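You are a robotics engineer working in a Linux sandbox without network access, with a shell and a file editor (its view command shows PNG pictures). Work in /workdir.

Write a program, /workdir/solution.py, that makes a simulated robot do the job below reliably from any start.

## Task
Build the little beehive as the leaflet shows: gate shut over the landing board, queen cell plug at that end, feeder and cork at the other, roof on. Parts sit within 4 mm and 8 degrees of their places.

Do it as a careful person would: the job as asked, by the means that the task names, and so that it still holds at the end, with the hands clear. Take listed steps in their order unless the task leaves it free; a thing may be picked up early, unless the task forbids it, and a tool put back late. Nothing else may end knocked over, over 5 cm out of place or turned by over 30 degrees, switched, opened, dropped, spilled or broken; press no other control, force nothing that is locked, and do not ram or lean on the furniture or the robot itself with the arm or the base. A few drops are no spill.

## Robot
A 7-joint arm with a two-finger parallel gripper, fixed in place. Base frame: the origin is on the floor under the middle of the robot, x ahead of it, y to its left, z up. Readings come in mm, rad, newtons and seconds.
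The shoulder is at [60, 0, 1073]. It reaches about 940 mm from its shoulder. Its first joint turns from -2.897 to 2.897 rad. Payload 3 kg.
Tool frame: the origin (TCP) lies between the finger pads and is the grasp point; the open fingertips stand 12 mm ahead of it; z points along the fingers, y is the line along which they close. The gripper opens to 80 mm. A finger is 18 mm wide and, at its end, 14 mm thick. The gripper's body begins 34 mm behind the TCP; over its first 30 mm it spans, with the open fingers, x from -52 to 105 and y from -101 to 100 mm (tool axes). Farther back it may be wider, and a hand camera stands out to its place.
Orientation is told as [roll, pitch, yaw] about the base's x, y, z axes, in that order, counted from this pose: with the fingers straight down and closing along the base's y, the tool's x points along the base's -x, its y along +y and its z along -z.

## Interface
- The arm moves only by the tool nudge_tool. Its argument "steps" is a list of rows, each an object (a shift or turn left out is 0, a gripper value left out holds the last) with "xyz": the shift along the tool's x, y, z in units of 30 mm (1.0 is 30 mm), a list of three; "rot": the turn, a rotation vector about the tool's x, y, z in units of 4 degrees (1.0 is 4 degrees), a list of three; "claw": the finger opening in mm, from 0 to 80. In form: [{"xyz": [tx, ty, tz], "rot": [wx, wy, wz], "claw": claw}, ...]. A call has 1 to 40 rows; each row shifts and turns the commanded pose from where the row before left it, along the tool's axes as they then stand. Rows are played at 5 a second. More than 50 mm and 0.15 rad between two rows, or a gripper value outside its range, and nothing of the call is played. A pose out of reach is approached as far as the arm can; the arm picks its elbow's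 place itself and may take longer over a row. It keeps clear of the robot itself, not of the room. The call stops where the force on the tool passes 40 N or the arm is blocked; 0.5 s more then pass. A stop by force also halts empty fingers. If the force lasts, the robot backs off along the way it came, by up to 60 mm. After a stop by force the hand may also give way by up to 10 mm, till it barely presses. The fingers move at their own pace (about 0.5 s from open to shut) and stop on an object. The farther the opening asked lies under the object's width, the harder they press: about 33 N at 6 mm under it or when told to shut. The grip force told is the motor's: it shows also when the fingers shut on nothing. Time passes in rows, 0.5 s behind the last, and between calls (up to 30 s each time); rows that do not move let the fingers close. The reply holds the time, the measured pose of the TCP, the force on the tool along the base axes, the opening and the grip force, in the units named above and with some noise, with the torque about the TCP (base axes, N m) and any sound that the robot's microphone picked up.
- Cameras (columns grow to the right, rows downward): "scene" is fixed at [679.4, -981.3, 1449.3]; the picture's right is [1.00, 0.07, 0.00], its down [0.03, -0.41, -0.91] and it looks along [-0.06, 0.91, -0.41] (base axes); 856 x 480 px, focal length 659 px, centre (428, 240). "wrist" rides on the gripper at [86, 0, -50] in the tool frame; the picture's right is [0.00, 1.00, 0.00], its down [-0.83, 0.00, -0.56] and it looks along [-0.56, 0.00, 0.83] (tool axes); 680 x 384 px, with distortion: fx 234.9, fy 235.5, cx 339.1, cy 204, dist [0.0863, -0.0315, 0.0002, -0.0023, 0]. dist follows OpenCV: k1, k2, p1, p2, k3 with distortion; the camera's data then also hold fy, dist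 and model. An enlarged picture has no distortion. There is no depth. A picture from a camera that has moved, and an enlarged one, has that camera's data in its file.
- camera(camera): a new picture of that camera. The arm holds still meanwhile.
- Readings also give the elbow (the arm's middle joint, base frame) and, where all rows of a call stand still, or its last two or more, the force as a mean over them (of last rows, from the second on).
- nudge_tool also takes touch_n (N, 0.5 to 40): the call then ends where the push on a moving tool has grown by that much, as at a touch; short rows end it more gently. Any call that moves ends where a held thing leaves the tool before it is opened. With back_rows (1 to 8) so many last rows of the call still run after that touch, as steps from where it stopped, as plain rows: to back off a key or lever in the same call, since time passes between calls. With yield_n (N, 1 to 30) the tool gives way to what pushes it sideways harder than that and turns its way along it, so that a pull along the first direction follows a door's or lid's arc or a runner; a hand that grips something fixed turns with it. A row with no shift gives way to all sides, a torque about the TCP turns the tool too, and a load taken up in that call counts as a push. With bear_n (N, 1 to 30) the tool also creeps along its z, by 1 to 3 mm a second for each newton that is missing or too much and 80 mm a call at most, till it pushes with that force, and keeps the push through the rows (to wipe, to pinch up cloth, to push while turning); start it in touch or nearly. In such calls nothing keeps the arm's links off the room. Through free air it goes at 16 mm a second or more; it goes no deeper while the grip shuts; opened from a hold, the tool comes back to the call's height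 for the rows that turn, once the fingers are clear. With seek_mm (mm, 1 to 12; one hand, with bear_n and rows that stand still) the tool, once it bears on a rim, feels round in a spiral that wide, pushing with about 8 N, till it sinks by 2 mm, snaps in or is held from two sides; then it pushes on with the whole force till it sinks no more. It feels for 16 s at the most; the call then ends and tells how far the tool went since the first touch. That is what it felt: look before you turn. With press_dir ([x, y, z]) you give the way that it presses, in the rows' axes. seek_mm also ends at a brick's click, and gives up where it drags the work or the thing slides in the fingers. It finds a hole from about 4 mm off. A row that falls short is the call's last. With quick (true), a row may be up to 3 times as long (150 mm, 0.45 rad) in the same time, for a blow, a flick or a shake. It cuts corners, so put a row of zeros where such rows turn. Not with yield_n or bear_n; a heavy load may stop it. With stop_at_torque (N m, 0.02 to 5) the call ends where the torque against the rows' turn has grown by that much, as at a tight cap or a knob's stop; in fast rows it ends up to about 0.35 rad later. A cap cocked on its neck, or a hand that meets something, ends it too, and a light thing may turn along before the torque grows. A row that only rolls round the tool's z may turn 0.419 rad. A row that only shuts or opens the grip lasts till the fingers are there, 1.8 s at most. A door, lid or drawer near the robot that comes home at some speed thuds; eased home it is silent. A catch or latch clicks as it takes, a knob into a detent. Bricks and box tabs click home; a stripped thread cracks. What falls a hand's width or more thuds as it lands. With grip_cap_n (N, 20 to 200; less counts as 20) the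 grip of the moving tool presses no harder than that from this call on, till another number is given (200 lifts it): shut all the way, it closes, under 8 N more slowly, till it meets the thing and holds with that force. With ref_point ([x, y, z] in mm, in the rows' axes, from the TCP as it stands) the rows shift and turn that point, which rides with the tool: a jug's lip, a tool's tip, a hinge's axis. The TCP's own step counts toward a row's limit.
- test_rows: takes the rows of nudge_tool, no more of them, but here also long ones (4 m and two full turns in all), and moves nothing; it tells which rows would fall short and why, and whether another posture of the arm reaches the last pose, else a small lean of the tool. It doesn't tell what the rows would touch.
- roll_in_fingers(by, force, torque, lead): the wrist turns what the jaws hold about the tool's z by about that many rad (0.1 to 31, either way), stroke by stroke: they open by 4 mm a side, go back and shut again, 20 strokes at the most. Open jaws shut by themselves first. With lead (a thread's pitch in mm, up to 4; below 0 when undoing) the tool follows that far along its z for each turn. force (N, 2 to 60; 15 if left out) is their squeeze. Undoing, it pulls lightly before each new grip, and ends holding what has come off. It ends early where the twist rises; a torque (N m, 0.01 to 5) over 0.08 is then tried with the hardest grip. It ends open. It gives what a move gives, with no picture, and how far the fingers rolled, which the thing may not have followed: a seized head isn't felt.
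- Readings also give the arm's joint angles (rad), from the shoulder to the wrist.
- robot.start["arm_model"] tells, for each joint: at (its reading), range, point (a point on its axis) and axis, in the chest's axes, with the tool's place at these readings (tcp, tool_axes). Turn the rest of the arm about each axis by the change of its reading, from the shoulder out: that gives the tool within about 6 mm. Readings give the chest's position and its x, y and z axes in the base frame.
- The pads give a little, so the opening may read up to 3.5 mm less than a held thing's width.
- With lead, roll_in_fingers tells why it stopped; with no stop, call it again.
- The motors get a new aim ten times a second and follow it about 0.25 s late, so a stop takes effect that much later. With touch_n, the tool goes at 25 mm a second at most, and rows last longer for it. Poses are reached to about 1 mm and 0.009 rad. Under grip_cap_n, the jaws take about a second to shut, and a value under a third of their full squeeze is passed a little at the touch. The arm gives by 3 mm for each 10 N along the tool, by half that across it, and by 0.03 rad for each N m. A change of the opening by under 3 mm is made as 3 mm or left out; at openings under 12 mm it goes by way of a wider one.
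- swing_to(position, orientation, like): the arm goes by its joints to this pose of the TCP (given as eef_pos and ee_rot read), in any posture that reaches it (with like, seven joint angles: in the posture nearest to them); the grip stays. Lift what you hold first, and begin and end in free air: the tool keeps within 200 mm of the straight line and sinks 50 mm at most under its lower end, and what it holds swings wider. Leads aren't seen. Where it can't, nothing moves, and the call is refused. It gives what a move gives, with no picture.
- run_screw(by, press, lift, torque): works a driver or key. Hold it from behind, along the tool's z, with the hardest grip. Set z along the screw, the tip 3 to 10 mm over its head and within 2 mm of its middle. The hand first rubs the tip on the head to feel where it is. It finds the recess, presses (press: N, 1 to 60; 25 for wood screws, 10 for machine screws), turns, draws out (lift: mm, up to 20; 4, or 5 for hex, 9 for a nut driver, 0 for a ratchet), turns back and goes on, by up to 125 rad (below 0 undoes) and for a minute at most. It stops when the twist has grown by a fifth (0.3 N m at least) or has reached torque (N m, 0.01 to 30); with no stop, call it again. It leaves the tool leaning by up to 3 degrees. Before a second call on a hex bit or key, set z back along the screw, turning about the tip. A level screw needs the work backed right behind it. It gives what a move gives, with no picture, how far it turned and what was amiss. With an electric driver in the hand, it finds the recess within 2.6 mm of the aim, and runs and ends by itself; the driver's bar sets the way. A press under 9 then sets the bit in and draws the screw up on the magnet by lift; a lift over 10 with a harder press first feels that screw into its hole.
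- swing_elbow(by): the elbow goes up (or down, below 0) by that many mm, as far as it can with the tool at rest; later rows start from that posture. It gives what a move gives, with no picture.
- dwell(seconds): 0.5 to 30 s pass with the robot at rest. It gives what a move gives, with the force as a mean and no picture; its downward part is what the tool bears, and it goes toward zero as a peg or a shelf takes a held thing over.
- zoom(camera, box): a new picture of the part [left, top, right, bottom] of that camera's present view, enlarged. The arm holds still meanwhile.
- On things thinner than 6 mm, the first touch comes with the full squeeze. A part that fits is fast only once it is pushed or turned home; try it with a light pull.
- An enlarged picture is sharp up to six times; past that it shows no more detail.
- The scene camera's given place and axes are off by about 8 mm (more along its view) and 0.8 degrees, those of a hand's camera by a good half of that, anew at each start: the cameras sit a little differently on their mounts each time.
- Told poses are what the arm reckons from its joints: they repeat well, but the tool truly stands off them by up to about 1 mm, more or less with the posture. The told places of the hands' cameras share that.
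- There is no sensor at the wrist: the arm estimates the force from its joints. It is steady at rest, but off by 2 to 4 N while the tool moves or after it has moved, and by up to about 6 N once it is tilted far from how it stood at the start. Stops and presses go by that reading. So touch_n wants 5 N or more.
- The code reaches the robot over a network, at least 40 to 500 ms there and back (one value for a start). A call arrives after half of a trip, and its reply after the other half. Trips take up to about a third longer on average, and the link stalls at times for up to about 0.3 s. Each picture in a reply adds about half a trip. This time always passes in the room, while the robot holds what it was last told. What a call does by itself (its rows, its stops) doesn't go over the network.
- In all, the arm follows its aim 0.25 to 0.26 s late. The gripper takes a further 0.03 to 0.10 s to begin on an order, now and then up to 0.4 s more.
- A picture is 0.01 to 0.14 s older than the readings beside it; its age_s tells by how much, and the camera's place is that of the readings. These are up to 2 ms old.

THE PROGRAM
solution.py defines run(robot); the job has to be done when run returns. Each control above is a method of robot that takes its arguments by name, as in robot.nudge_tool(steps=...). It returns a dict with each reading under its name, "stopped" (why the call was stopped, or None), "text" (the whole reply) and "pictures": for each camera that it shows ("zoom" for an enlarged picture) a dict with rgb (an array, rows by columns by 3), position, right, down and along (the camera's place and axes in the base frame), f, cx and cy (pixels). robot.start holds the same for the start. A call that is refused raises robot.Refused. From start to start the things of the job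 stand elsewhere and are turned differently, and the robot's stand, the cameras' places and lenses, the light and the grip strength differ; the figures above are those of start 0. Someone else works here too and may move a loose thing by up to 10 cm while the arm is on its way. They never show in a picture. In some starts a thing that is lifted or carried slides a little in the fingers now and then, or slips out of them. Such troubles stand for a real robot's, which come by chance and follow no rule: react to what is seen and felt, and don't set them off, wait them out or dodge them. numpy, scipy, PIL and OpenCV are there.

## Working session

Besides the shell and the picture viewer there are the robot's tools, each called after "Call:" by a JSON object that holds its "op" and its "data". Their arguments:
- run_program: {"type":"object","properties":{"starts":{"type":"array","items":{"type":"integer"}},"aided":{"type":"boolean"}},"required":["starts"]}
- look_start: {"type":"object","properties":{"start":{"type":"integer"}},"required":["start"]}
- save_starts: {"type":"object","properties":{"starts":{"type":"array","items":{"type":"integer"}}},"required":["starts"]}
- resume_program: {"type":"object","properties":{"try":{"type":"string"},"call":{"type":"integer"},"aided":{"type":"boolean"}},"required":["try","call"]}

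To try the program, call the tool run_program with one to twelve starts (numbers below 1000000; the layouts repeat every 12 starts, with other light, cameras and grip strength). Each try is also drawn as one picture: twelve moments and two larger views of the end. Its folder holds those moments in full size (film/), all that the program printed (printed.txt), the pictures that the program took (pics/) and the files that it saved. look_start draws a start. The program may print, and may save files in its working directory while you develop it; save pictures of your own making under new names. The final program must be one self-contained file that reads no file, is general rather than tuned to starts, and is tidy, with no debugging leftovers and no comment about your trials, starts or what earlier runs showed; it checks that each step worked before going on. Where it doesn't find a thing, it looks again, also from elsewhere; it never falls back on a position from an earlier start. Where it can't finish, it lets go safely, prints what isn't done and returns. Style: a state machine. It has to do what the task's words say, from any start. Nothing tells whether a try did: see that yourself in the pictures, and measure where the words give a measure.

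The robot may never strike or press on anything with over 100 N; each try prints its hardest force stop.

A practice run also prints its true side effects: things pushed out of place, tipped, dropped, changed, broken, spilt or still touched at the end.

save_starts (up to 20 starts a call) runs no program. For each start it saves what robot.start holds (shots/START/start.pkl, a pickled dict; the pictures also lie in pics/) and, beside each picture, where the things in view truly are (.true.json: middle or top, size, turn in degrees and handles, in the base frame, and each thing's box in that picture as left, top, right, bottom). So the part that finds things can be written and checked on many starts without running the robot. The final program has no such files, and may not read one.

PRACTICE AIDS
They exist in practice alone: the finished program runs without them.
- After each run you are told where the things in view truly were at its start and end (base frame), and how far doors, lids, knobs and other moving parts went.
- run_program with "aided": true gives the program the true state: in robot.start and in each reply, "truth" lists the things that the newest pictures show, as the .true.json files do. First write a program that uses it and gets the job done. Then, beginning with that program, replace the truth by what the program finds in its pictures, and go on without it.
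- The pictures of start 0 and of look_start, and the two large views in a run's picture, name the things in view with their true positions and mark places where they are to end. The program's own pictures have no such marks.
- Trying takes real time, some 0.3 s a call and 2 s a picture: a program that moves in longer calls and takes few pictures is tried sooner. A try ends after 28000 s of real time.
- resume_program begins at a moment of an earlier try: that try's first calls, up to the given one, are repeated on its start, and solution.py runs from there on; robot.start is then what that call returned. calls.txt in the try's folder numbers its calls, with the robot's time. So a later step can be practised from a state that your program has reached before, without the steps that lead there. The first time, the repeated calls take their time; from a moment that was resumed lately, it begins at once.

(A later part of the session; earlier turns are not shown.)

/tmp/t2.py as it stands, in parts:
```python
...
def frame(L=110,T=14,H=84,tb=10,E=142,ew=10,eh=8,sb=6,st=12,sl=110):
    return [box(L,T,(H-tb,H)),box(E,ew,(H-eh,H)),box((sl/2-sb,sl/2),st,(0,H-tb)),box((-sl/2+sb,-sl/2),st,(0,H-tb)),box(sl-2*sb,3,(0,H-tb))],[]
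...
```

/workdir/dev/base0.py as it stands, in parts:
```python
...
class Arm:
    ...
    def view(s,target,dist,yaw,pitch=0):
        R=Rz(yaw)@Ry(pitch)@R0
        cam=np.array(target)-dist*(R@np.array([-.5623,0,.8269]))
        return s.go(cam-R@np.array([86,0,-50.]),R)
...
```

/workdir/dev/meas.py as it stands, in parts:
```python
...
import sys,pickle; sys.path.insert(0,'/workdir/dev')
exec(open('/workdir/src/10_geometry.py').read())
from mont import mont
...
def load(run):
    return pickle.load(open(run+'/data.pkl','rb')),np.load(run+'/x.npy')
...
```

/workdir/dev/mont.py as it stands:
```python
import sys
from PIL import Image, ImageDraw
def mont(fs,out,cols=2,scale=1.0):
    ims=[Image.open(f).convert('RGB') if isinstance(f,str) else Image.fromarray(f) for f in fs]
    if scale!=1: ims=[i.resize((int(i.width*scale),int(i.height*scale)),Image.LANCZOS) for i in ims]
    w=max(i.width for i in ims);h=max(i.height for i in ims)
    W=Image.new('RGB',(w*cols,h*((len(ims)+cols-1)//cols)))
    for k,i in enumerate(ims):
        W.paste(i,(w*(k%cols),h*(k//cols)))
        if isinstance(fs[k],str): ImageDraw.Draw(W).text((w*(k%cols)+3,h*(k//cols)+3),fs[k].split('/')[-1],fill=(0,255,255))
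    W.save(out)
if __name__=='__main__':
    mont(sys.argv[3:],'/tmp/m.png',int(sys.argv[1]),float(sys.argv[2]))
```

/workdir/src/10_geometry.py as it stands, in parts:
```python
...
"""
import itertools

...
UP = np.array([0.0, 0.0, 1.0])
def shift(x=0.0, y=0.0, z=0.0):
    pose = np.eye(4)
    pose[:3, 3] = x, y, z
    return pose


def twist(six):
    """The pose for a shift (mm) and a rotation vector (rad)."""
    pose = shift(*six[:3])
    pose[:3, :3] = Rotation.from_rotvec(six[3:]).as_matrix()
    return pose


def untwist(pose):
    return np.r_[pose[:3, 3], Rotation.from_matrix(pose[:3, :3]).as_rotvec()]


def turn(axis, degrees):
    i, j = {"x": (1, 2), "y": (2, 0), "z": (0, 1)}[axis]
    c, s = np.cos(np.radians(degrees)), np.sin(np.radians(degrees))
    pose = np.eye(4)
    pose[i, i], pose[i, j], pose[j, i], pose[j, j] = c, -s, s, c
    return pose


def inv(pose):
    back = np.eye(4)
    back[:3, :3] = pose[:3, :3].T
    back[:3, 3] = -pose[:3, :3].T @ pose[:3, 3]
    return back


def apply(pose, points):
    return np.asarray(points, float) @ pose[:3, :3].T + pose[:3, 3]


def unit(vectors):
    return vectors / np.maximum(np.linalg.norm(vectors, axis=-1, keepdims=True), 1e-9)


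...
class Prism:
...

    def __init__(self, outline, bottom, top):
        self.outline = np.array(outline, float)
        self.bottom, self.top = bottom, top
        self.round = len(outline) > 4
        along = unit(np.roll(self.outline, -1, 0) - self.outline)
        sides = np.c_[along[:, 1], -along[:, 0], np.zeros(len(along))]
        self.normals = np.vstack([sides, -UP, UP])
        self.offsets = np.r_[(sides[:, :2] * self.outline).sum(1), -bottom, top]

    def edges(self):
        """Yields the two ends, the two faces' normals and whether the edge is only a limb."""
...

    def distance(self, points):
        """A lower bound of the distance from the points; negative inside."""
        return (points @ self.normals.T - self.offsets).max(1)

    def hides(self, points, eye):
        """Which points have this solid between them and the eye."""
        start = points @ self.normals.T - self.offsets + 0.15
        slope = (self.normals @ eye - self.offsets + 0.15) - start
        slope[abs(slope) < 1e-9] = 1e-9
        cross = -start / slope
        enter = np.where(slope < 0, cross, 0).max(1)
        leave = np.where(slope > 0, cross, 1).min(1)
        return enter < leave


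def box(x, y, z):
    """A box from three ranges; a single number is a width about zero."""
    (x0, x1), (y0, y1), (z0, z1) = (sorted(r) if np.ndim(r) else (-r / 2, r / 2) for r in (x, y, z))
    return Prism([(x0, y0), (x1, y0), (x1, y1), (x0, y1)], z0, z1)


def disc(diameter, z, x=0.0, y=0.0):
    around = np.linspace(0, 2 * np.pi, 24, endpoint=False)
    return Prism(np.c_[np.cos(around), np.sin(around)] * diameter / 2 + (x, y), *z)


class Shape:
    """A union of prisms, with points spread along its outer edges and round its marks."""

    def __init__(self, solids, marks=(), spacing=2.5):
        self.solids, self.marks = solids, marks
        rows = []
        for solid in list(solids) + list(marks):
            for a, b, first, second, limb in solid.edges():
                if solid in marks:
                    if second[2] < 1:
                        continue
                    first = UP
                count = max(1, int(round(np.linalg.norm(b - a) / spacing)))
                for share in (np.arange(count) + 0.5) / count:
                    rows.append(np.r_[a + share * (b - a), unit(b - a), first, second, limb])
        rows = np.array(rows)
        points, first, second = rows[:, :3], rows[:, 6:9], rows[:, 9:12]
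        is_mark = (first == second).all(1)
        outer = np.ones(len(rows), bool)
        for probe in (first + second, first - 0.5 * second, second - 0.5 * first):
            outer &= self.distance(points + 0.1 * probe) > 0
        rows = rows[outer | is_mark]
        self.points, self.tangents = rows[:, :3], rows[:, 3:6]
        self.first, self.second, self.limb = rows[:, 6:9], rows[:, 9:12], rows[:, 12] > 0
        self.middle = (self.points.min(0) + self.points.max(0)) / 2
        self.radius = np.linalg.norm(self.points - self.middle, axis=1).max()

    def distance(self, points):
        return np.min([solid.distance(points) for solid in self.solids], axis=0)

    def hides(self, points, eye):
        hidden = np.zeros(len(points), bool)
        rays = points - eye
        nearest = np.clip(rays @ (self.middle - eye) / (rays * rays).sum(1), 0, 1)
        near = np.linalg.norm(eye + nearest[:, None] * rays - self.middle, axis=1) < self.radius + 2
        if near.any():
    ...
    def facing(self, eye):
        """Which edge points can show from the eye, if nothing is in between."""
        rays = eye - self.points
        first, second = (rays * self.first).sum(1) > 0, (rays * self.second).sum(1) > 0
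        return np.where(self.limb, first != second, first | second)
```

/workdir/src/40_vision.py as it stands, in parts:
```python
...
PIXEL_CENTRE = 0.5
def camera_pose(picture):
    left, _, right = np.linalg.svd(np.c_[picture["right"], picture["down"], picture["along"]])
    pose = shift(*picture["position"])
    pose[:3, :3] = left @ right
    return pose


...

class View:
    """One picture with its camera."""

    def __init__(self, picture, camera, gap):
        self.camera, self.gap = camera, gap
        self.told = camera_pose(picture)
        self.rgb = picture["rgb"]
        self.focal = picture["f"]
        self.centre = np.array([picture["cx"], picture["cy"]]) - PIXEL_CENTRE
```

View /tmp/m.png

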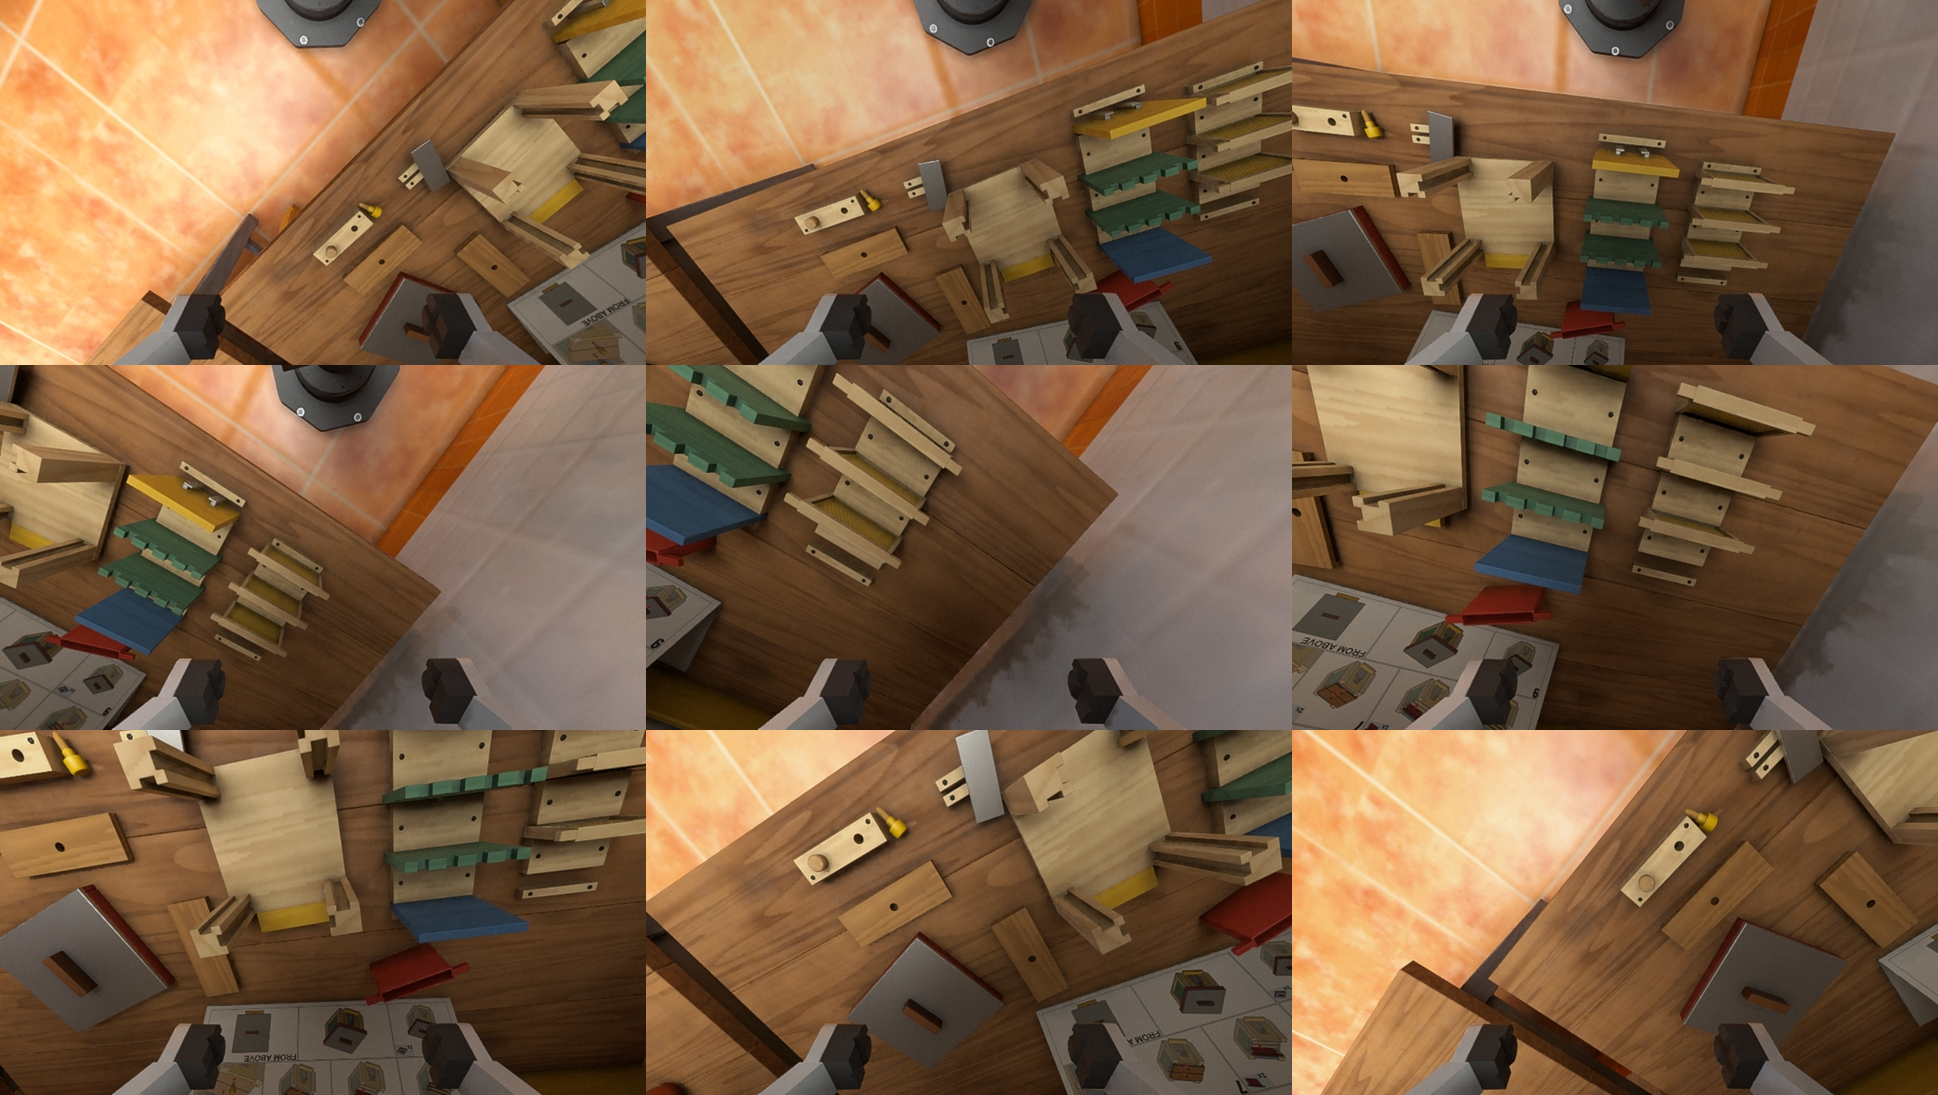

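```bash
cd /workdir && cat > /tmp/a.py <<'E'
import pickle,sys,numpy as np
for k in range(12,24):
    s=pickle.load(open('runs/010_start%d/survey.pkl'%k,'rb'))
    st=s['start']
    L=[t for t in s['truth'] if t['name']=='leaflet'][0];H=[t for t in s['truth'] if t['name']=='hive floor'][0]
    sh=np.add(st['chest position'],st['arm_model']['point'][0])
    bs=[np.degrees(np.arctan2(t['centre'][1]-sh[1],t['centre'][0]-sh[0])) for t in s['truth']]
    p0=s['data'][6]['pose'][:3,3];mid=np.degrees(np.arctan2(p0[1]-sh[1],p0[0]-sh[0]))
    print(k,sh.round(),np.round(st['eef_pos']),'n',len(s['truth']),'L',L['centre'],L['size'],L['yaw'],'H',H['centre'],H['yaw'],'mid',round(mid),'bear',round(min(bs)-mid),round(max(bs)-mid))
E
python3 /tmp/a.py; python3 - <<'E'
import pickle,sys
sys.path.insert(0,'/workdir/dev')
from mont import mont
ims=[]
for k in (14,17,21):
    s=pickle.load(open('/workdir/runs/010_start%d/survey.pkl'%k,'rb'))
    ims+=[s['data'][i]['pic']['rgb'] for i in (1,6,10)]
mont(ims,'/tmp/m.png',3,0.9)
E
```

```text
12 [  60.   -0. 1073.] [ 148.  403. 1126.] n 16 L [789.0, 600.0, 873.0] [420.0, 193.0, 265.0] -50.0 H [561.0, 330.0, 816.0] 138.0 mid 38 bear -38 35
13 [  60.    0. 1073.] [ 142.  404. 1059.] n 16 L [716.0, 677.0, 873.0] [420.0, 193.0, 265.0] -41.0 H [546.0, 502.0, 816.0] 133.0 mid 34 bear -27 48
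14 [  60.    0. 1073.] [ 404.   72. 1099.] n 16 L [631.0, 637.0, 873.0] [420.0, 193.0, 265.0] -55.0 H [491.0, 392.0, 816.0] 125.0 mid 40 bear -32 43
15 [  60.    0. 1073.] [ 388.  290. 1036.] n 16 L [817.0, 549.0, 873.0] [420.0, 193.0, 265.0] -43.0 H [593.0, 309.0, 816.0] -43.0 mid 34 bear -37 35
16 [  60.    0. 1073.] [ 258.  478. 1118.] n 16 L [766.0, 556.0, 873.0] [420.0, 193.0, 265.0] -55.0 H [522.0, 311.0, 816.0] -43.0 mid 33 bear -33 40
17 [  60.   -0. 1073.] [  94.  399. 1041.] n 16 L [678.0, 597.0, 873.0] [420.0, 193.0, 265.0] -43.0 H [471.0, 363.0, 816.0] -46.0 mid 40 bear -36 38
18 [  60.    0. 1073.] [ 390.  106. 1074.] n 16 L [885.0, 557.0, 873.0] [420.0, 193.0, 265.0] -50.0 H [538.0, 376.0, 816.0] -39.0 mid 30 bear -23 45
19 [  60.    0. 1073.] [ 147.  455. 1020.] n 16 L [763.0, 546.0, 873.0] [420.0, 193.0, 265.0] -31.0 H [576.0, 298.0, 816.0] -61.0 mid 37 bear -40 32
20 [  60.    0. 1073.] [ 389.  200. 1122.] n 16 L [856.0, 538.0, 873.0] [420.0, 193.0, 265.0] -45.0 H [663.0, 384.0, 816.0] -134.0 mid 29 bear -32 40
21 [  60.    0. 1073.] [ 339.  220. 1122.] n 16 L [952.0, 63.0, 873.0] [420.0, 193.0, 265.0] -80.0 H [586.0, -35.0, 816.0] -89.0 mid -13 bear -29 48
22 [  60.    0. 1073.] [ 398.  102. 1062.] n 16 L [884.0, 548.0, 873.0] [420.0, 193.0, 265.0] -48.0 H [618.0, 310.0, 816.0] -44.0 mid 45 bear -45 21
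23 [  60.   -0. 1073.] [ 317.  367. 1118.] n 16 L [714.0, 706.0, 873.0] [420.0, 193.0, 265.0] -49.0 H [491.0, 423.0, 816.0] 128.0 mid 37 bear -27 42
```

View /tmp/m.png

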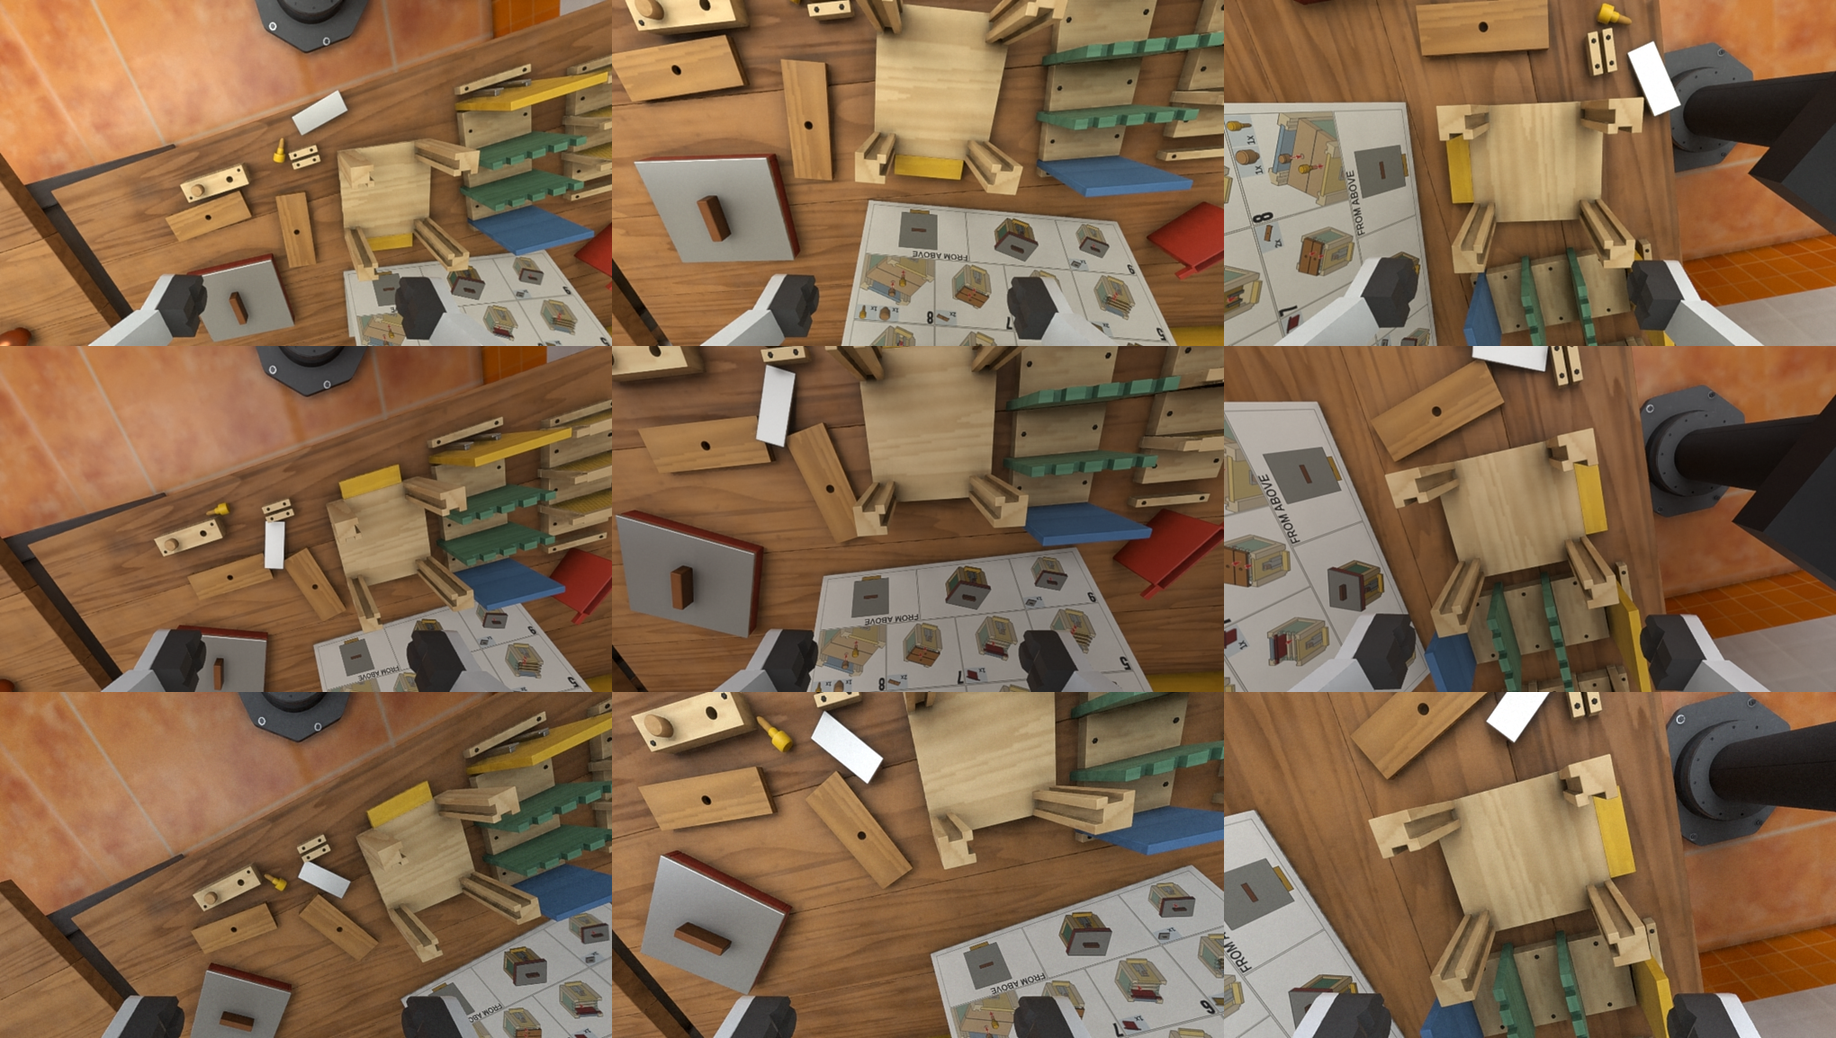

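```bash
cd /workdir && python3 - <<'E'
import re
g=open('src/10_geometry.py').read()
g=g.replace('''    def __init__(self, outline, bottom, top):
        self.outline = np.array(outline, float)
''','''    def __init__(self, outline, bottom, top, paint):
        self.outline, self.paint = np.array(outline, float), paint
''')
g=g.replace('''    def hides(self, points, eye):
        """Which points have this solid between them and the eye."""
        start = points @ self.normals.T - self.offsets + 0.15
''','''    def hides(self, points, eye):
        """Which points have this solid between them and the eye."""
        start = points @ self.normals.T - self.offsets + 0.15
''')
g=g.replace('def box(x, y, z):','def box(x, y, z, paint=None):').replace('(x0, y1)], z0, z1)','(x0, y1)], z0, z1, paint)')
g=g.replace('def disc(diameter, z, x=0.0, y=0.0):','def disc(diameter, z, paint=None, x=0.0, y=0.0):').replace('+ (x, y), *z)','+ (x, y), *z, paint)')
g=g.replace('''    def distance(self, points):
        """A lower bound''','''    def faces(self, spacing):
        """Yields points spread over the faces, clear of the edges, each with its normal."""
        low, high = np.r_[self.outline.min(0), self.bottom], np.r_[self.outline.max(0), self.top]
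        counts = np.maximum(np.round((high - low) / spacing), 1)
        grid = [a + (b - a) * (np.arange(n) + 0.5) / n for a, b, n in zip(low, high, counts)]
        for x, y in itertools.product(*grid[:2]):
            if (self.normals[:-2, :2] @ (x, y) < self.offsets[:-2] - 0.9).all():
                yield np.r_[x, y, self.bottom, -UP]
                yield np.r_[x, y, self.top, UP]
        for k in range(0, len(self.outline), 3 if self.round else 1):
            here, there = self.outline[k], self.outline[(k + 1) % len(self.outline)]
            count = max(1, round(np.linalg.norm(there - here) / spacing))
            for share, z in itertools.product((np.arange(count) + 0.5) / count, grid[2]):
                yield np.r_[here + share * (there - here), z, self.normals[k]]

    def distance(self, points):
        """A lower bound''')
g=g.replace('''    """A union of prisms, with points spread along its outer edges and round its marks."""

    def __init__(self, solids, marks=(), spacing=2.5):
        self.solids, self.marks = solids, marks
''','''    """A union of prisms, with points along its outer edges, round its marks and over its skin."""

    def __init__(self, solids, paint=None, marks=(), spacing=2.5):
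        self.solids, self.marks = solids, marks
''')
g=g.replace('''        self.middle = (self.points.min(0) + self.points.max(0)) / 2
''','''        self.low, self.high = self.points.min(0), self.points.max(0)
        self.middle = (self.low + self.high) / 2
''')
g=g.replace('''        self.radius = np.linalg.norm(self.points - self.middle, axis=1).max()
''','''        self.radius = np.linalg.norm(self.points - self.middle, axis=1).max()
        faces = [(row, solid.paint or paint) for solid in solids for row in solid.faces(3 * spacing)]
        rows = np.array([row for row, _ in faces])
        outer = self.distance(rows[:, :3] + 0.1 * rows[:, 3:]) > 0
        for mark in marks:
            outer &= mark.distance(rows[:, :3]) > 1
        self.skin, self.normals = rows[outer, :3], rows[outer, 3:]
        self.paints = np.array([name for _, name in faces])[outer]
        self.cloud = np.vstack([self.points[::2], self.skin])
''')
open('src/10_geometry.py','w').write(g)
E
cat > src/20_parts.py <<'E'

# ---------------------------------------------------------------- the kit

SIGNS = (1, -1)
FLOOR_TOP, SIDE_TOP, POST_TOP, RAIL_TOP = 24.0, 124.0, 152.0, 80.0


def hive_shape():
    solids = [box(162, 178.2, (14, FLOOR_TOP)), box(100, (-119, -89.3), (16, FLOOR_TOP), "yellow")]
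    post = [((57.3, 81), (65.3, 89.1)), ((72.3, 81), (59.3, 65.3)),
            ((51.3, 59.75), (59.3, 67.8)), ((51.3, 57.3), (80.3, 89.1))]
    for a, b, (x, y) in itertools.product(SIGNS, SIGNS, post):
        solids.append(box(np.multiply(x, a), np.multiply(y, b), (FLOOR_TOP, POST_TOP)))
    return Shape(solids, "pine")


def side_shape():
    ends = [-64.45] + [y + side for y in (-45, -15, 15, 45) for side in (-5.9, 5.9)] + [64.45]
    teeth = [box(ends[k:k + 2], 10.8, (90, 99.8)) for k in range(0, 10, 2)]
    return Shape([box(128.9, 10.8, (0, 90))] + teeth, "green")


def entrance_shape():
    solids = [box(112.9, 10.8, (14, 127.9))]
    for a in SIGNS:
        solids += [box((13 * a, 56.45 * a), 10.8, (0, 14)),
                   box((18.8 * a, 26 * a), (-11.9, -5.4), (0, 55.7), "metal"),
                   box((13 * a, 26 * a), (-14.6, -11.9), (0, 55.7), "metal")]
    return Shape(solids, "yellow", spacing=2)


def frame_shape():
    bars = [box((49 * a, 55 * a), 14, (0, 75)) for a in SIGNS]
    return Shape(bars + [box(110, 13.9, (75, 83.8)), box(142, 9.8, (76, 83.8)),
                         box(98, 14, (0, 6)), box(98, 3, (6, 75), "wax")], "pine")


def feeder_shape():
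    solids = [box(95, 15, (0, 2))]
    for a in SIGNS:
        solids += [box(99.4, (7.5 * a, 9.7 * a), (0, 83.8)), box((47.5 * a, 49.7 * a), 15, (0, 83.8)),
                   box((49.7 * a, 70.9 * a), 9.8, (76, 83.8))]
    return Shape(solids, "red")


def cover_shape():
    lips = [box((72.6 * a, 80.6 * a), 57.1, (0, 8)) for a in SIGNS]
    return Shape(lips + [box(161.2, 57.1, (8, 15.8))], "oak", [disc(12, (8, 15.8))])


def roof_shape():
    solids = [box(181, 197, (24, 27.8), "metal"), box(69.6, 15.6, (27.8, 52), "teak")]
    for a in SIGNS:
        solids += [box((83.5 * a, 90.5 * a), 197, (0, 24)), box(167, (91.5 * a, 98.5 * a), (0, 24))]
    return Shape(solids, "rust", spacing=3)


def stand_shape():
    screws = [disc(6.3, (0, 21.5), x=15 * a, y=9 * b) for a in SIGNS for b in SIGNS]
    return Shape([box(50, (3.3 * a, 15 * a), (0, 21.5)) for a in SIGNS], "pine", screws, spacing=2)


def block_shape():
    holes = [disc(12.5, (0, 29.8), x=30 * a) for a in SIGNS]
    screws = [disc(6.3, (0, 29.8), x=52 * a, y=10.8 * a) for a in SIGNS]
    return Shape([box(120, 36, (0, 29.8))], "pine", holes + screws)


SHAPES = {
    "hive": hive_shape(),
    "side": side_shape(),
    "entrance": entrance_shape(),
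    "blue": Shape([box(112.9, 10.8, (0, 127.9))], "blue"),
    "gate": Shape([box(35.9, 5, (0, 89.8)), box(15.8, (-17.6, -2.5), (68, 87.7))], "metal", spacing=1.5),
    "frame": frame_shape(),
    "feeder": feeder_shape(),
    "cover": cover_shape(),
    "plug": Shape([disc(20, (0, 13.8)), disc(11, (-9.7, 0)), disc(8.2, (-24, -9.7), "wax")], "yellow", spacing=1.5),
    "cork": Shape([disc(21, (0, 11.8)), disc(11, (-10, 0))], "cork", spacing=1.5),
    "roof": roof_shape(),
    "stand": stand_shape(),
    "block": block_shape(),
    "leaflet": Shape([box(420, 2, (0, 325))], "metal", spacing=5),
}


@functools.lru_cache(None)
def hand_shape(gap):
    """The gripper in the tool frame, with the wrist behind it."""
    solids = [box(38, 202, (-64, -34)), box(58, 204, (-115, -64)), box((-53, -29), 26, (-81, -43)),
              box((70, 106), 26, (-84, -49)), box((28, 70), 12, (-100, -68)), disc(104, (-260, -115))]
    for a in SIGNS:
        for y, z, width in (((0, 14.4), (-6, 12), 18), ((8, 19), (-12, -6), 19),
                            ((11, 22), (-18, -12), 20), ((11, 25.5), (-34, -18), 22)):
            solids.append(box(width, (np.add(y, gap / 2)) * a, z))
    return Shape(solids, spacing=4)
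E
sed -i 's/^import itertools/import functools\nimport itertools/' src/10_geometry.py
python3 - <<'E'
v=open('/workdir/src/40_vision.py').read()
v=v[:v.index('class View:')]
v+='''class View:
    """One picture with its camera."""

    def __init__(self, picture, camera, gap):
        self.camera, self.hand = camera, hand_shape(round(gap))
        self.told = camera_pose(picture)
        self.focal = picture["f"]
        self.centre = np.array([picture["cx"], picture["cy"]]) - PIXEL_CENTRE
        self.image = cv2.GaussianBlur(picture["rgb"].astype(np.float32), (0, 0), 0.7)
        self.size = np.array(self.image.shape[1::-1])

    @property
    def pose(self):
        return self.told @ self.camera.error

    @property
    def tool(self):
        return self.told @ inv(self.camera.seat)

    def project(self, points):
        """The points' pixels, and whether they lie in the picture."""
        local = apply(inv(self.pose), points)
        spots = local[..., :2] / np.maximum(local[..., 2:], 1) * self.focal + self.centre
        return spots, (local[..., 2] > 15) & (spots > 3).all(-1) & (spots < self.size - 4).all(-1)

    def shows(self, points, bodies):
        """Which points lie in the picture and are hidden neither by the hand nor by the bodies."""
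        seen = self.project(points)[1]
        for shape, pose in [(self.hand, self.tool)] + [(body.shape, body.pose_in(self)) for body in bodies]:
            if seen.any():
                back = inv(pose)
                seen[seen] = ~shape.hides(apply(back, points[seen]), apply(back, self.pose[:3, 3]))
        return seen

    def sample(self, spots):
        spots = np.asarray(spots, np.float32)
        return cv2.remap(self.image, spots[..., 0], spots[..., 1], cv2.INTER_CUBIC, borderMode=cv2.BORDER_REPLICATE)


class Body:
    """A thing in the room.  While it is held, its pose is told in the tool frame."""

    def __init__(self, kind, pose):
        self.kind, self.shape, self.pose, self.held = kind, SHAPES[kind], pose, False

    @property
    def middle(self):
        return apply(self.pose, self.shape.middle)

    @property
    def pivot(self):
        return shift() if self.held else shift(*self.middle)

    def base_in(self, view):
        return view.tool if self.held else np.eye(4)

    def pose_in(self, view):
        return self.base_in(view) @ self.pose

    def moved(self, six):
        return self.pivot @ twist(six) @ inv(self.pivot) @ self.pose

# ---------------------------------------------------------------- fitting models to pictures

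PROFILE_STEP = 0.5


def spread(x, y, z, about_x, about_y, about_z):
    """How unsure a pose is, in mm and degrees."""
    return np.r_[x, y, z, np.radians([about_x, about_y, about_z])]


def on_table(distance, angle):
    return spread(distance, distance, 0.2, 0.02, 0.02, angle)


class Outline:
    """The edges that a body should show in a view, and the contrast that is found across them."""

    def __init__(self, body, view, others):
        self.body, self.view = body, view
        pose = body.pose_in(view)
        seen = body.shape.facing(apply(inv(pose), view.pose[:3, 3]))
        seen[seen] = view.shows(apply(pose, body.shape.points[seen]), {body, *others})
        self.points, self.tangents = body.shape.points[seen], body.shape.tangents[seen]
        spots, ahead = self.spots(), self.spots(0.5)
        clear = np.linalg.norm(ahead - spots, axis=1) > 0.12 * view.focal / self.local()[:, 2]
        self.points, self.tangents = self.points[clear], self.tangents[clear]

    def local(self):
        return apply(inv(self.view.pose) @ self.body.pose_in(self.view), self.points)

    def spots(self, along=0.0):
        return self.view.project(apply(self.body.pose_in(self.view), self.points + along * self.tangents))[0]

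    def scan(self, reach):
        """Reads the picture across every edge point, so many pixels to both sides."""
        self.start = self.spots()
        along = unit(self.spots(0.5) - self.start)
        self.across = np.c_[-along[:, 1], along[:, 0]]
        steps = np.arange(-np.ceil(reach) - 1, np.ceil(reach) + 1.1, PROFILE_STEP)
        line = self.start[:, None] + steps[:, None] * self.across[:, None]
        left, middle, right = (self.view.sample(line + side * along[:, None]) for side in (-1.2, 0, 1.2))
        mean = (left + middle + right) / 3
        self.steps = steps[1:-1]
        self.slope = np.linalg.norm(mean[:, 2:] - mean[:, :-2], axis=2)
        skew = np.linalg.norm(left - right, axis=2)[:, 1:-1] / 2.4
        contrast = np.maximum(self.slope - 1.2 * skew, 0) / (mean[:, 1:-1].mean(2) + 40)
        peaks = (self.slope >= np.roll(self.slope, 1, 1)) & (self.slope > np.roll(self.slope, -1, 1))
        peaks[:, [0, -1]] = False
        self.strength = np.where(peaks, contrast ** 2 / (contrast ** 2 + 0.035 ** 2), 0).astype(np.float32)

    def offsets(self, width):
        """How far across each point the likeliest edge lies, and how much it counts."""
        now = ((self.spots() - self.start) * self.across).sum(1)
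        merit = self.strength * np.exp(-0.5 * ((self.steps - now[:, None]) / width) ** 2)
        rows, best = np.arange(len(now)), np.clip(merit.argmax(1), 1, len(self.steps) - 2)
        before, peak, after = (self.slope[rows, best + k] for k in (-1, 0, 1))
        fine = np.clip((before - after) / np.minimum(before - 2 * peak + after, -1e-6), -1, 1) * PROFILE_STEP / 2
        return self.steps[best] + fine - now, self.strength[rows, best]

    def rates(self):
        """How the points move across their edges with the body's pose and with the camera's."""
        local = self.local()
        pull = np.c_[self.across, -(self.across * local[:, :2]).sum(1) / local[:, 2]] * self.view.focal / local[:, 2:]
        to_pivot = inv(self.body.base_in(self.view) @ self.body.pivot) @ self.view.pose
        turned = pull @ to_pivot[:3, :3].T
        return np.c_[turned, np.cross(apply(to_pivot, local), turned)], -np.c_[pull, np.cross(local, pull)]


def outlines_of(body, views, others):
    return [line for line in (Outline(body, view, others) for view in views) if len(line.points) >= 8]


def feel_out(body, views, others, doubt):
    """Tries many poses round the body's present one and moves it to the one with most edges."""
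    lines = outlines_of(body, views, others)
    if not lines:
        return
    for line in lines:
        line.scan(1)
    rates = np.vstack([line.rates()[0] for line in lines]) * doubt
    reach = np.clip(2.5 * np.quantile(np.linalg.norm(rates, axis=1), 0.9), 4, 70)
    for line in lines:
        line.scan(reach)
    random = np.random.default_rng(0)
    picks = random.permutation(len(rates))[:350]
    strength, rates = np.vstack([line.strength for line in lines])[picks], rates[picks].astype(np.float32)
    strength[:, [0, -1]] = 0
    tries, width = np.vstack([np.zeros(6), random.normal(size=(4000, 6))]), 0.3
    for _ in range(6):
        blur = max(0.8, width * reach / 8) / PROFILE_STEP
        soft = cv2.GaussianBlur(strength, (0, 1), blur) * blur * np.sqrt(2 * np.pi)
        columns = (tries.astype(np.float32) @ rates.T / PROFILE_STEP + soft.shape[1] / 2).astype(int)
        found = np.minimum(soft, 1)[np.arange(len(rates)), np.clip(columns, 0, soft.shape[1] - 1)]
        best = tries[np.argsort(0.004 * (tries ** 2).sum(1) - found.mean(1))[:40]]
        tries, width = np.vstack([best, np.repeat(best, 25, 0) + width * random.normal(size=(1000, 6))]), width * 0.6
    body.pose = body.moved(best[0] * doubt)


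def settle(doubts, views, others, camera_doubt=None):
    """Least squares on the nearest edges for the poses of the bodies and, if asked, for the camera's seat."""
    bodies, camera = list(doubts), views[0].camera
    scales = np.concatenate(list(doubts.values()) + [np.zeros(6) if camera_doubt is None else camera_doubt])
    total = np.zeros(len(scales))
    for widths in ((2.0, 1.5, 1.2), (1.0, 0.8, 0.8)):
        lines = [line for body in bodies for line in outlines_of(body, views, [*others, *bodies])]
        for line in lines:
            line.scan(3 * widths[0])
        for width in widths:
            matrix, vector = np.eye(len(scales)), -total
            for line in lines:
                offsets, weights = line.offsets(width)
                weights = weights / (1 + (offsets / (0.6 * width)) ** 2) * 2
                first = 6 * bodies.index(line.body)
                rates = np.zeros((len(offsets), len(scales)))
                rates[:, first:first + 6], rates[:, -6:] = line.rates()
                rates *= scales
                matrix, vector = matrix + rates.T @ (rates * weights[:, None]), vector + rates.T @ (offsets * weights)
            step = np.linalg.solve(matrix, vector)
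            total = total + step
            for body, six in zip(bodies, (step * scales).reshape(-1, 6)):
                body.pose = body.moved(six)
            camera.error = camera.error @ twist((step * scales)[-6:])


def edge_share(body, views, others):
    """The share of the body's edges that the pictures have where they should be."""
    found = []
    for line in outlines_of(body, views, others):
        line.scan(3)
        offsets, weights = line.offsets(1.0)
        found.append(weights * np.exp(-0.5 * (offsets / 0.9) ** 2))
    return float(np.concatenate(found).mean()) if found else 0.0


def fit(body, views, others, doubt):
    """Moves the body to where the pictures show it; tells how well it fits there."""
    feel_out(body, views, others, doubt)
    settle({body: doubt}, views, others)
    return edge_share(body, views, others)
'''
open('/workdir/src/40_vision.py','w').write(v)
E
cat > dev/off.py <<'E'
# dev: offline access to recorded surveys
import sys,pickle,glob,time; sys.path.insert(0,'/workdir/dev')
from mont import mont
for _f in sorted(glob.glob('/workdir/src/[1-5]*.py')): exec(compile(open(_f).read(),_f,'exec'))
np.set_printoptions(precision=2,suppress=True,linewidth=160)
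KIND={'hive floor':'hive','notched side wall':'side','blue end wall':'blue','entrance wall':'entrance','wax frame':'frame','red feeder':'feeder','entrance gate':'gate','cover board':'cover','queen cell plug':'plug','cork stopper':'cork','hive roof':'roof','leaflet':'leaflet'}
class Cam: pass
def load(k):
    s=pickle.load(open('/workdir/runs/010_start%d/survey.pkl'%k,'rb'))
    c=Cam();c.error=np.eye(4);c.seat=twist(np.mean([untwist(inv(d['pose'])@camera_pose(d['pic'])) for d in s['data']],0))
    V=[View(d['pic'],c,80) for d in s['data']]
    return s,c,V
def truth_body(t):
    k=KIND[t['name']];c=np.array(t['centre']);b=Body(k,np.eye(4))
    if k in('gate','plug','leaflet'): return None
    b.pose=shift(*c)@turn('z',t['yaw'])@shift(*-b.shape.middle)
    if k!='cork': b.pose[2,3]=740
    return b
def draw(view,bodies,k=2,others=(),crop=False):
    im=cv2.resize(np.clip(view.image,0,255).astype('u1'),None,fx=k,fy=k,interpolation=cv2.INTER_CUBIC);al=[]
    for b in bodies:
        o=Outline(b,view,[*bodies,*others])
        for u in o.spots():
            al.append(u)
            cv2.circle(im,(int((u[0]+.5)*k),int((u[1]+.5)*k)),0 if k<3 else 1,(0,255,255),-1)
    if crop and al:
        al=np.array(al)*k;lo=np.maximum(al.min(0)-30,0).astype(int);hi=(al.max(0)+30).astype(int);im=im[lo[1]:hi[1],lo[0]:hi[0]]
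    return im
E
cat > /tmp/a.py <<'E'
exec(open('/workdir/dev/off.py').read())
out={}
for k in range(12,24):
    t0=time.time();s,c,V=load(k)
    B=[b for b in map(truth_body,s['truth']) if b];T0={b:b.pose.copy() for b in B}
    H=[b for b in B if b.kind=='hive'][0]
    # per view hive fits, then camera from them
    Ps=[]
    for v in V[9:]+V[1:3]+V[6:8]:
        h=Body('hive',H.pose);q=fit(h,[v],B[:0],spread(4,4,4,.5,.5,.7));Ps.append((v,h.pose,q))
    def res(x):
        E=twist(x[:6]);P=H.pose@twist([x[6],x[7],x[8],0,0,x[9]])
        return np.concatenate([(apply(v.told@E@inv(v.told)@p,H.shape.points[::100])-apply(P,H.shape.points[::100])).ravel() for v,p,q in Ps]+[x[:3]*.1,x[3:6]*50])
    from scipy.optimize import least_squares
    x=least_squares(res,np.zeros(10),loss='soft_l1').x
    c.error=twist(x[:6]);H.pose=H.pose@twist([x[6],x[7],x[8],0,0,x[9]])
    e1=untwist(c.error)*[1,1,1,100,100,100]
    for _ in range(2): settle({H:spread(2,2,2,.02,.02,1)},V,B,spread(2,2,2,.3,.3,.3))
    e2=untwist(c.error)*[1,1,1,100,100,100];z2=H.pose[2,3]
    Q=[fit(b,V,B,spread(2,2,1,.02,.02,1.5)) for b in B]
    settle({b:spread(2,2,2,.02,.02,1) for b in B},V,B,spread(2,2,2,.3,.3,.3))
    e3=untwist(c.error)*[1,1,1,100,100,100]
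    d=np.array([b.pose[:3,3]-T0[b][:3,3] for b in B])
    print(k,np.round([q for _,_,q in Ps],2),'\n  ',e1,e2,round(z2,2),e3,round(H.pose[2,3],2),'\n   bias',np.median(d,0),d.std(0),' '.join('%s %.2f'%(b.kind[:3],q) for b,q in zip(B,Q)),round(time.time()-t0,1))
    out[k]=(c.error,[(b.kind,b.pose) for b in B])
pickle.dump(out,open('dev/fits.pkl','wb'))
E
python3 /tmp/a.py
```

```text
12 [0. 0. 0. 0. 0. 0. 0. 0.] 
   [0. 0. 0. 0. 0. 0.] [0. 0. 0. 0. 0. 0.] 740.0 [0. 0. 0. 0. 0. 0.] 740.0 
   bias [0. 0. 0.] [0. 0. 0.] hiv 0.00 sid 0.00 sid 0.00 blu 0.00 ent 0.00 fra 0.00 fra 0.00 fra 0.00 fee 0.00 cov 0.00 cov 0.00 cor 0.00 roo 0.00 2.2
13 [0. 0. 0. 0. 0. 0. 0. 0.] 
   [0. 0. 0. 0. 0. 0.] [0. 0. 0. 0. 0. 0.] 740.0 [0. 0. 0. 0. 0. 0.] 740.0 
   bias [0. 0. 0.] [0. 0. 0.] hiv 0.00 sid 0.00 sid 0.00 blu 0.00 ent 0.00 fra 0.00 fra 0.00 fra 0.00 fee 0.00 cov 0.00 cov 0.00 cor 0.00 roo 0.00 1.9
14 [0. 0. 0. 0. 0. 0. 0. 0.] 
   [0. 0. 0. 0. 0. 0.] [0. 0. 0. 0. 0. 0.] 740.0 [0. 0. 0. 0. 0. 0.] 740.0 
   bias [0. 0. 0.] [0. 0. 0.] hiv 0.00 sid 0.00 sid 0.00 blu 0.00 ent 0.00 fra 0.00 fra 0.00 fra 0.00 fee 0.00 cov 0.00 cov 0.00 cor 0.00 roo 0.00 1.9
15 [0.7  0.87 0.84 0.83 0.75 0.78 0.82 0.72] 
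   [  5.21   2.03 -13.98   0.04  -0.53  -0.09] [  5.21   2.03 -13.98   0.04  -0.53  -0.09] 738.45 [  5.21   2.03 -13.98   0.04  -0.53  -0.09] 738.45 
   bias [0. 0. 0.] [0.03 0.23 0.41] hiv 0.00 sid 0.00 sid 0.00 blu 0.00 ent 0.00 fra 0.00 fra 0.00 fra 0.00 fee 0.00 cov 0.00 cov 0.00 cor 0.00 roo 0.00 2.7
16 [0. 0. 0. 0. 0. 0. 0. 0.] 
   [0. 0. 0. 0. 0. 0.] [0. 0. 0. 0. 0. 0.] 740.0 [0. 0. 0. 0. 0. 0.] 740.0 
   bias [0. 0. 0.] [0. 0. 0.] hiv 0.00 sid 0.00 sid 0.00 blu 0.00 ent 0.00 fra 0.00 fra 0.00 fra 0.00 fee 0.00 cov 0.00 cov 0.00 cor 0.00 roo 0.00 1.8
17 [0. 0. 0. 0. 0. 0. 0. 0.] 
   [0. 0. 0. 0. 0. 0.] [0. 0. 0. 0. 0. 0.] 740.0 [0. 0. 0. 0. 0. 0.] 740.0 
   bias [0. 0. 0.] [0. 0. 0.] hiv 0.00 sid 0.00 sid 0.00 blu 0.00 ent 0.00 fra 0.00 fra 0.00 fra 0.00 fee 0.00 cov 0.00 cov 0.00 cor 0.00 roo 0.00 1.9
18 [0. 0. 0. 0. 0. 0. 0. 0.] 
   [0. 0. 0. 0. 0. 0.] [0. 0. 0. 0. 0. 0.] 740.0 [0. 0. 0. 0. 0. 0.] 740.0 
   bias [0. 0. 0.] [0. 0. 0.] hiv 0.00 sid 0.00 sid 0.00 blu 0.00 ent 0.00 fra 0.00 fra 0.00 fra 0.00 fee 0.00 cov 0.00 cov 0.00 cor 0.00 roo 0.00 1.9
19 [0. 0. 0. 0. 0. 0. 0. 0.] 
   [0. 0. 0. 0. 0. 0.] [0. 0. 0. 0. 0. 0.] 740.0 [0. 0. 0. 0. 0. 0.] 740.0 
   bias [0. 0. 0.] [0. 0. 0.] hiv 0.00 sid 0.00 sid 0.00 blu 0.00 ent 0.00 fra 0.00 fra 0.00 fra 0.00 fee 0.00 cov 0.00 cov 0.00 cor 0.00 roo 0.00 1.8
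20 [0.62 0.83 0.84 0.84 0.68 0.73 0.8  0.8 ] 
   [ -1.08  -0.14 -12.61  -0.35   0.35   0.32] [ -1.08  -0.14 -12.61  -0.35   0.35   0.32] 738.93 [ -1.08  -0.14 -12.61  -0.35   0.35   0.32] 738.93 
   bias [0. 0. 0.] [0.07 0.39 0.29] hiv 0.00 sid 0.00 sid 0.00 blu 0.00 ent 0.00 fra 0.00 fra 0.00 fra 0.00 fee 0.00 cov 0.00 cov 0.00 cor 0.00 roo 0.00 2.8
21 [0. 0. 0. 0. 0. 0. 0. 0.] 
   [0. 0. 0. 0. 0. 0.] [0. 0. 0. 0. 0. 0.] 740.0 [0. 0. 0. 0. 0. 0.] 740.0 
   bias [0. 0. 0.] [0. 0. 0.] hiv 0.00 sid 0.00 sid 0.00 blu 0.00 ent 0.00 fra 0.00 fra 0.00 fra 0.00 fee 0.00 cov 0.00 cov 0.00 cor 0.00 roo 0.00 1.7
22 [0. 0. 0. 0. 0. 0. 0. 0.] 
   [0. 0. 0. 0. 0. 0.] [0. 0. 0. 0. 0. 0.] 740.0 [0. 0. 0. 0. 0. 0.] 740.0 
   bias [0. 0. 0.] [0. 0. 0.] hiv 0.00 sid 0.00 sid 0.00 blu 0.00 ent 0.00 fra 0.00 fra 0.00 fra 0.00 fee 0.00 cov 0.00 cov 0.00 cor 0.00 roo 0.00 1.9
23 [0. 0. 0. 0. 0. 0. 0. 0.] 
   [0. 0. 0. 0. 0. 0.] [0. 0. 0. 0. 0. 0.] 740.0 [0. 0. 0. 0. 0. 0.] 740.0 
   bias [0. 0. 0.] [0. 0. 0.] hiv 0.00 sid 0.00 sid 0.00 blu 0.00 ent 0.00 fra 0.00 fra 0.00 fra 0.00 fee 0.00 cov 0.00 cov 0.00 cor 0.00 roo 0.00 1.9
```

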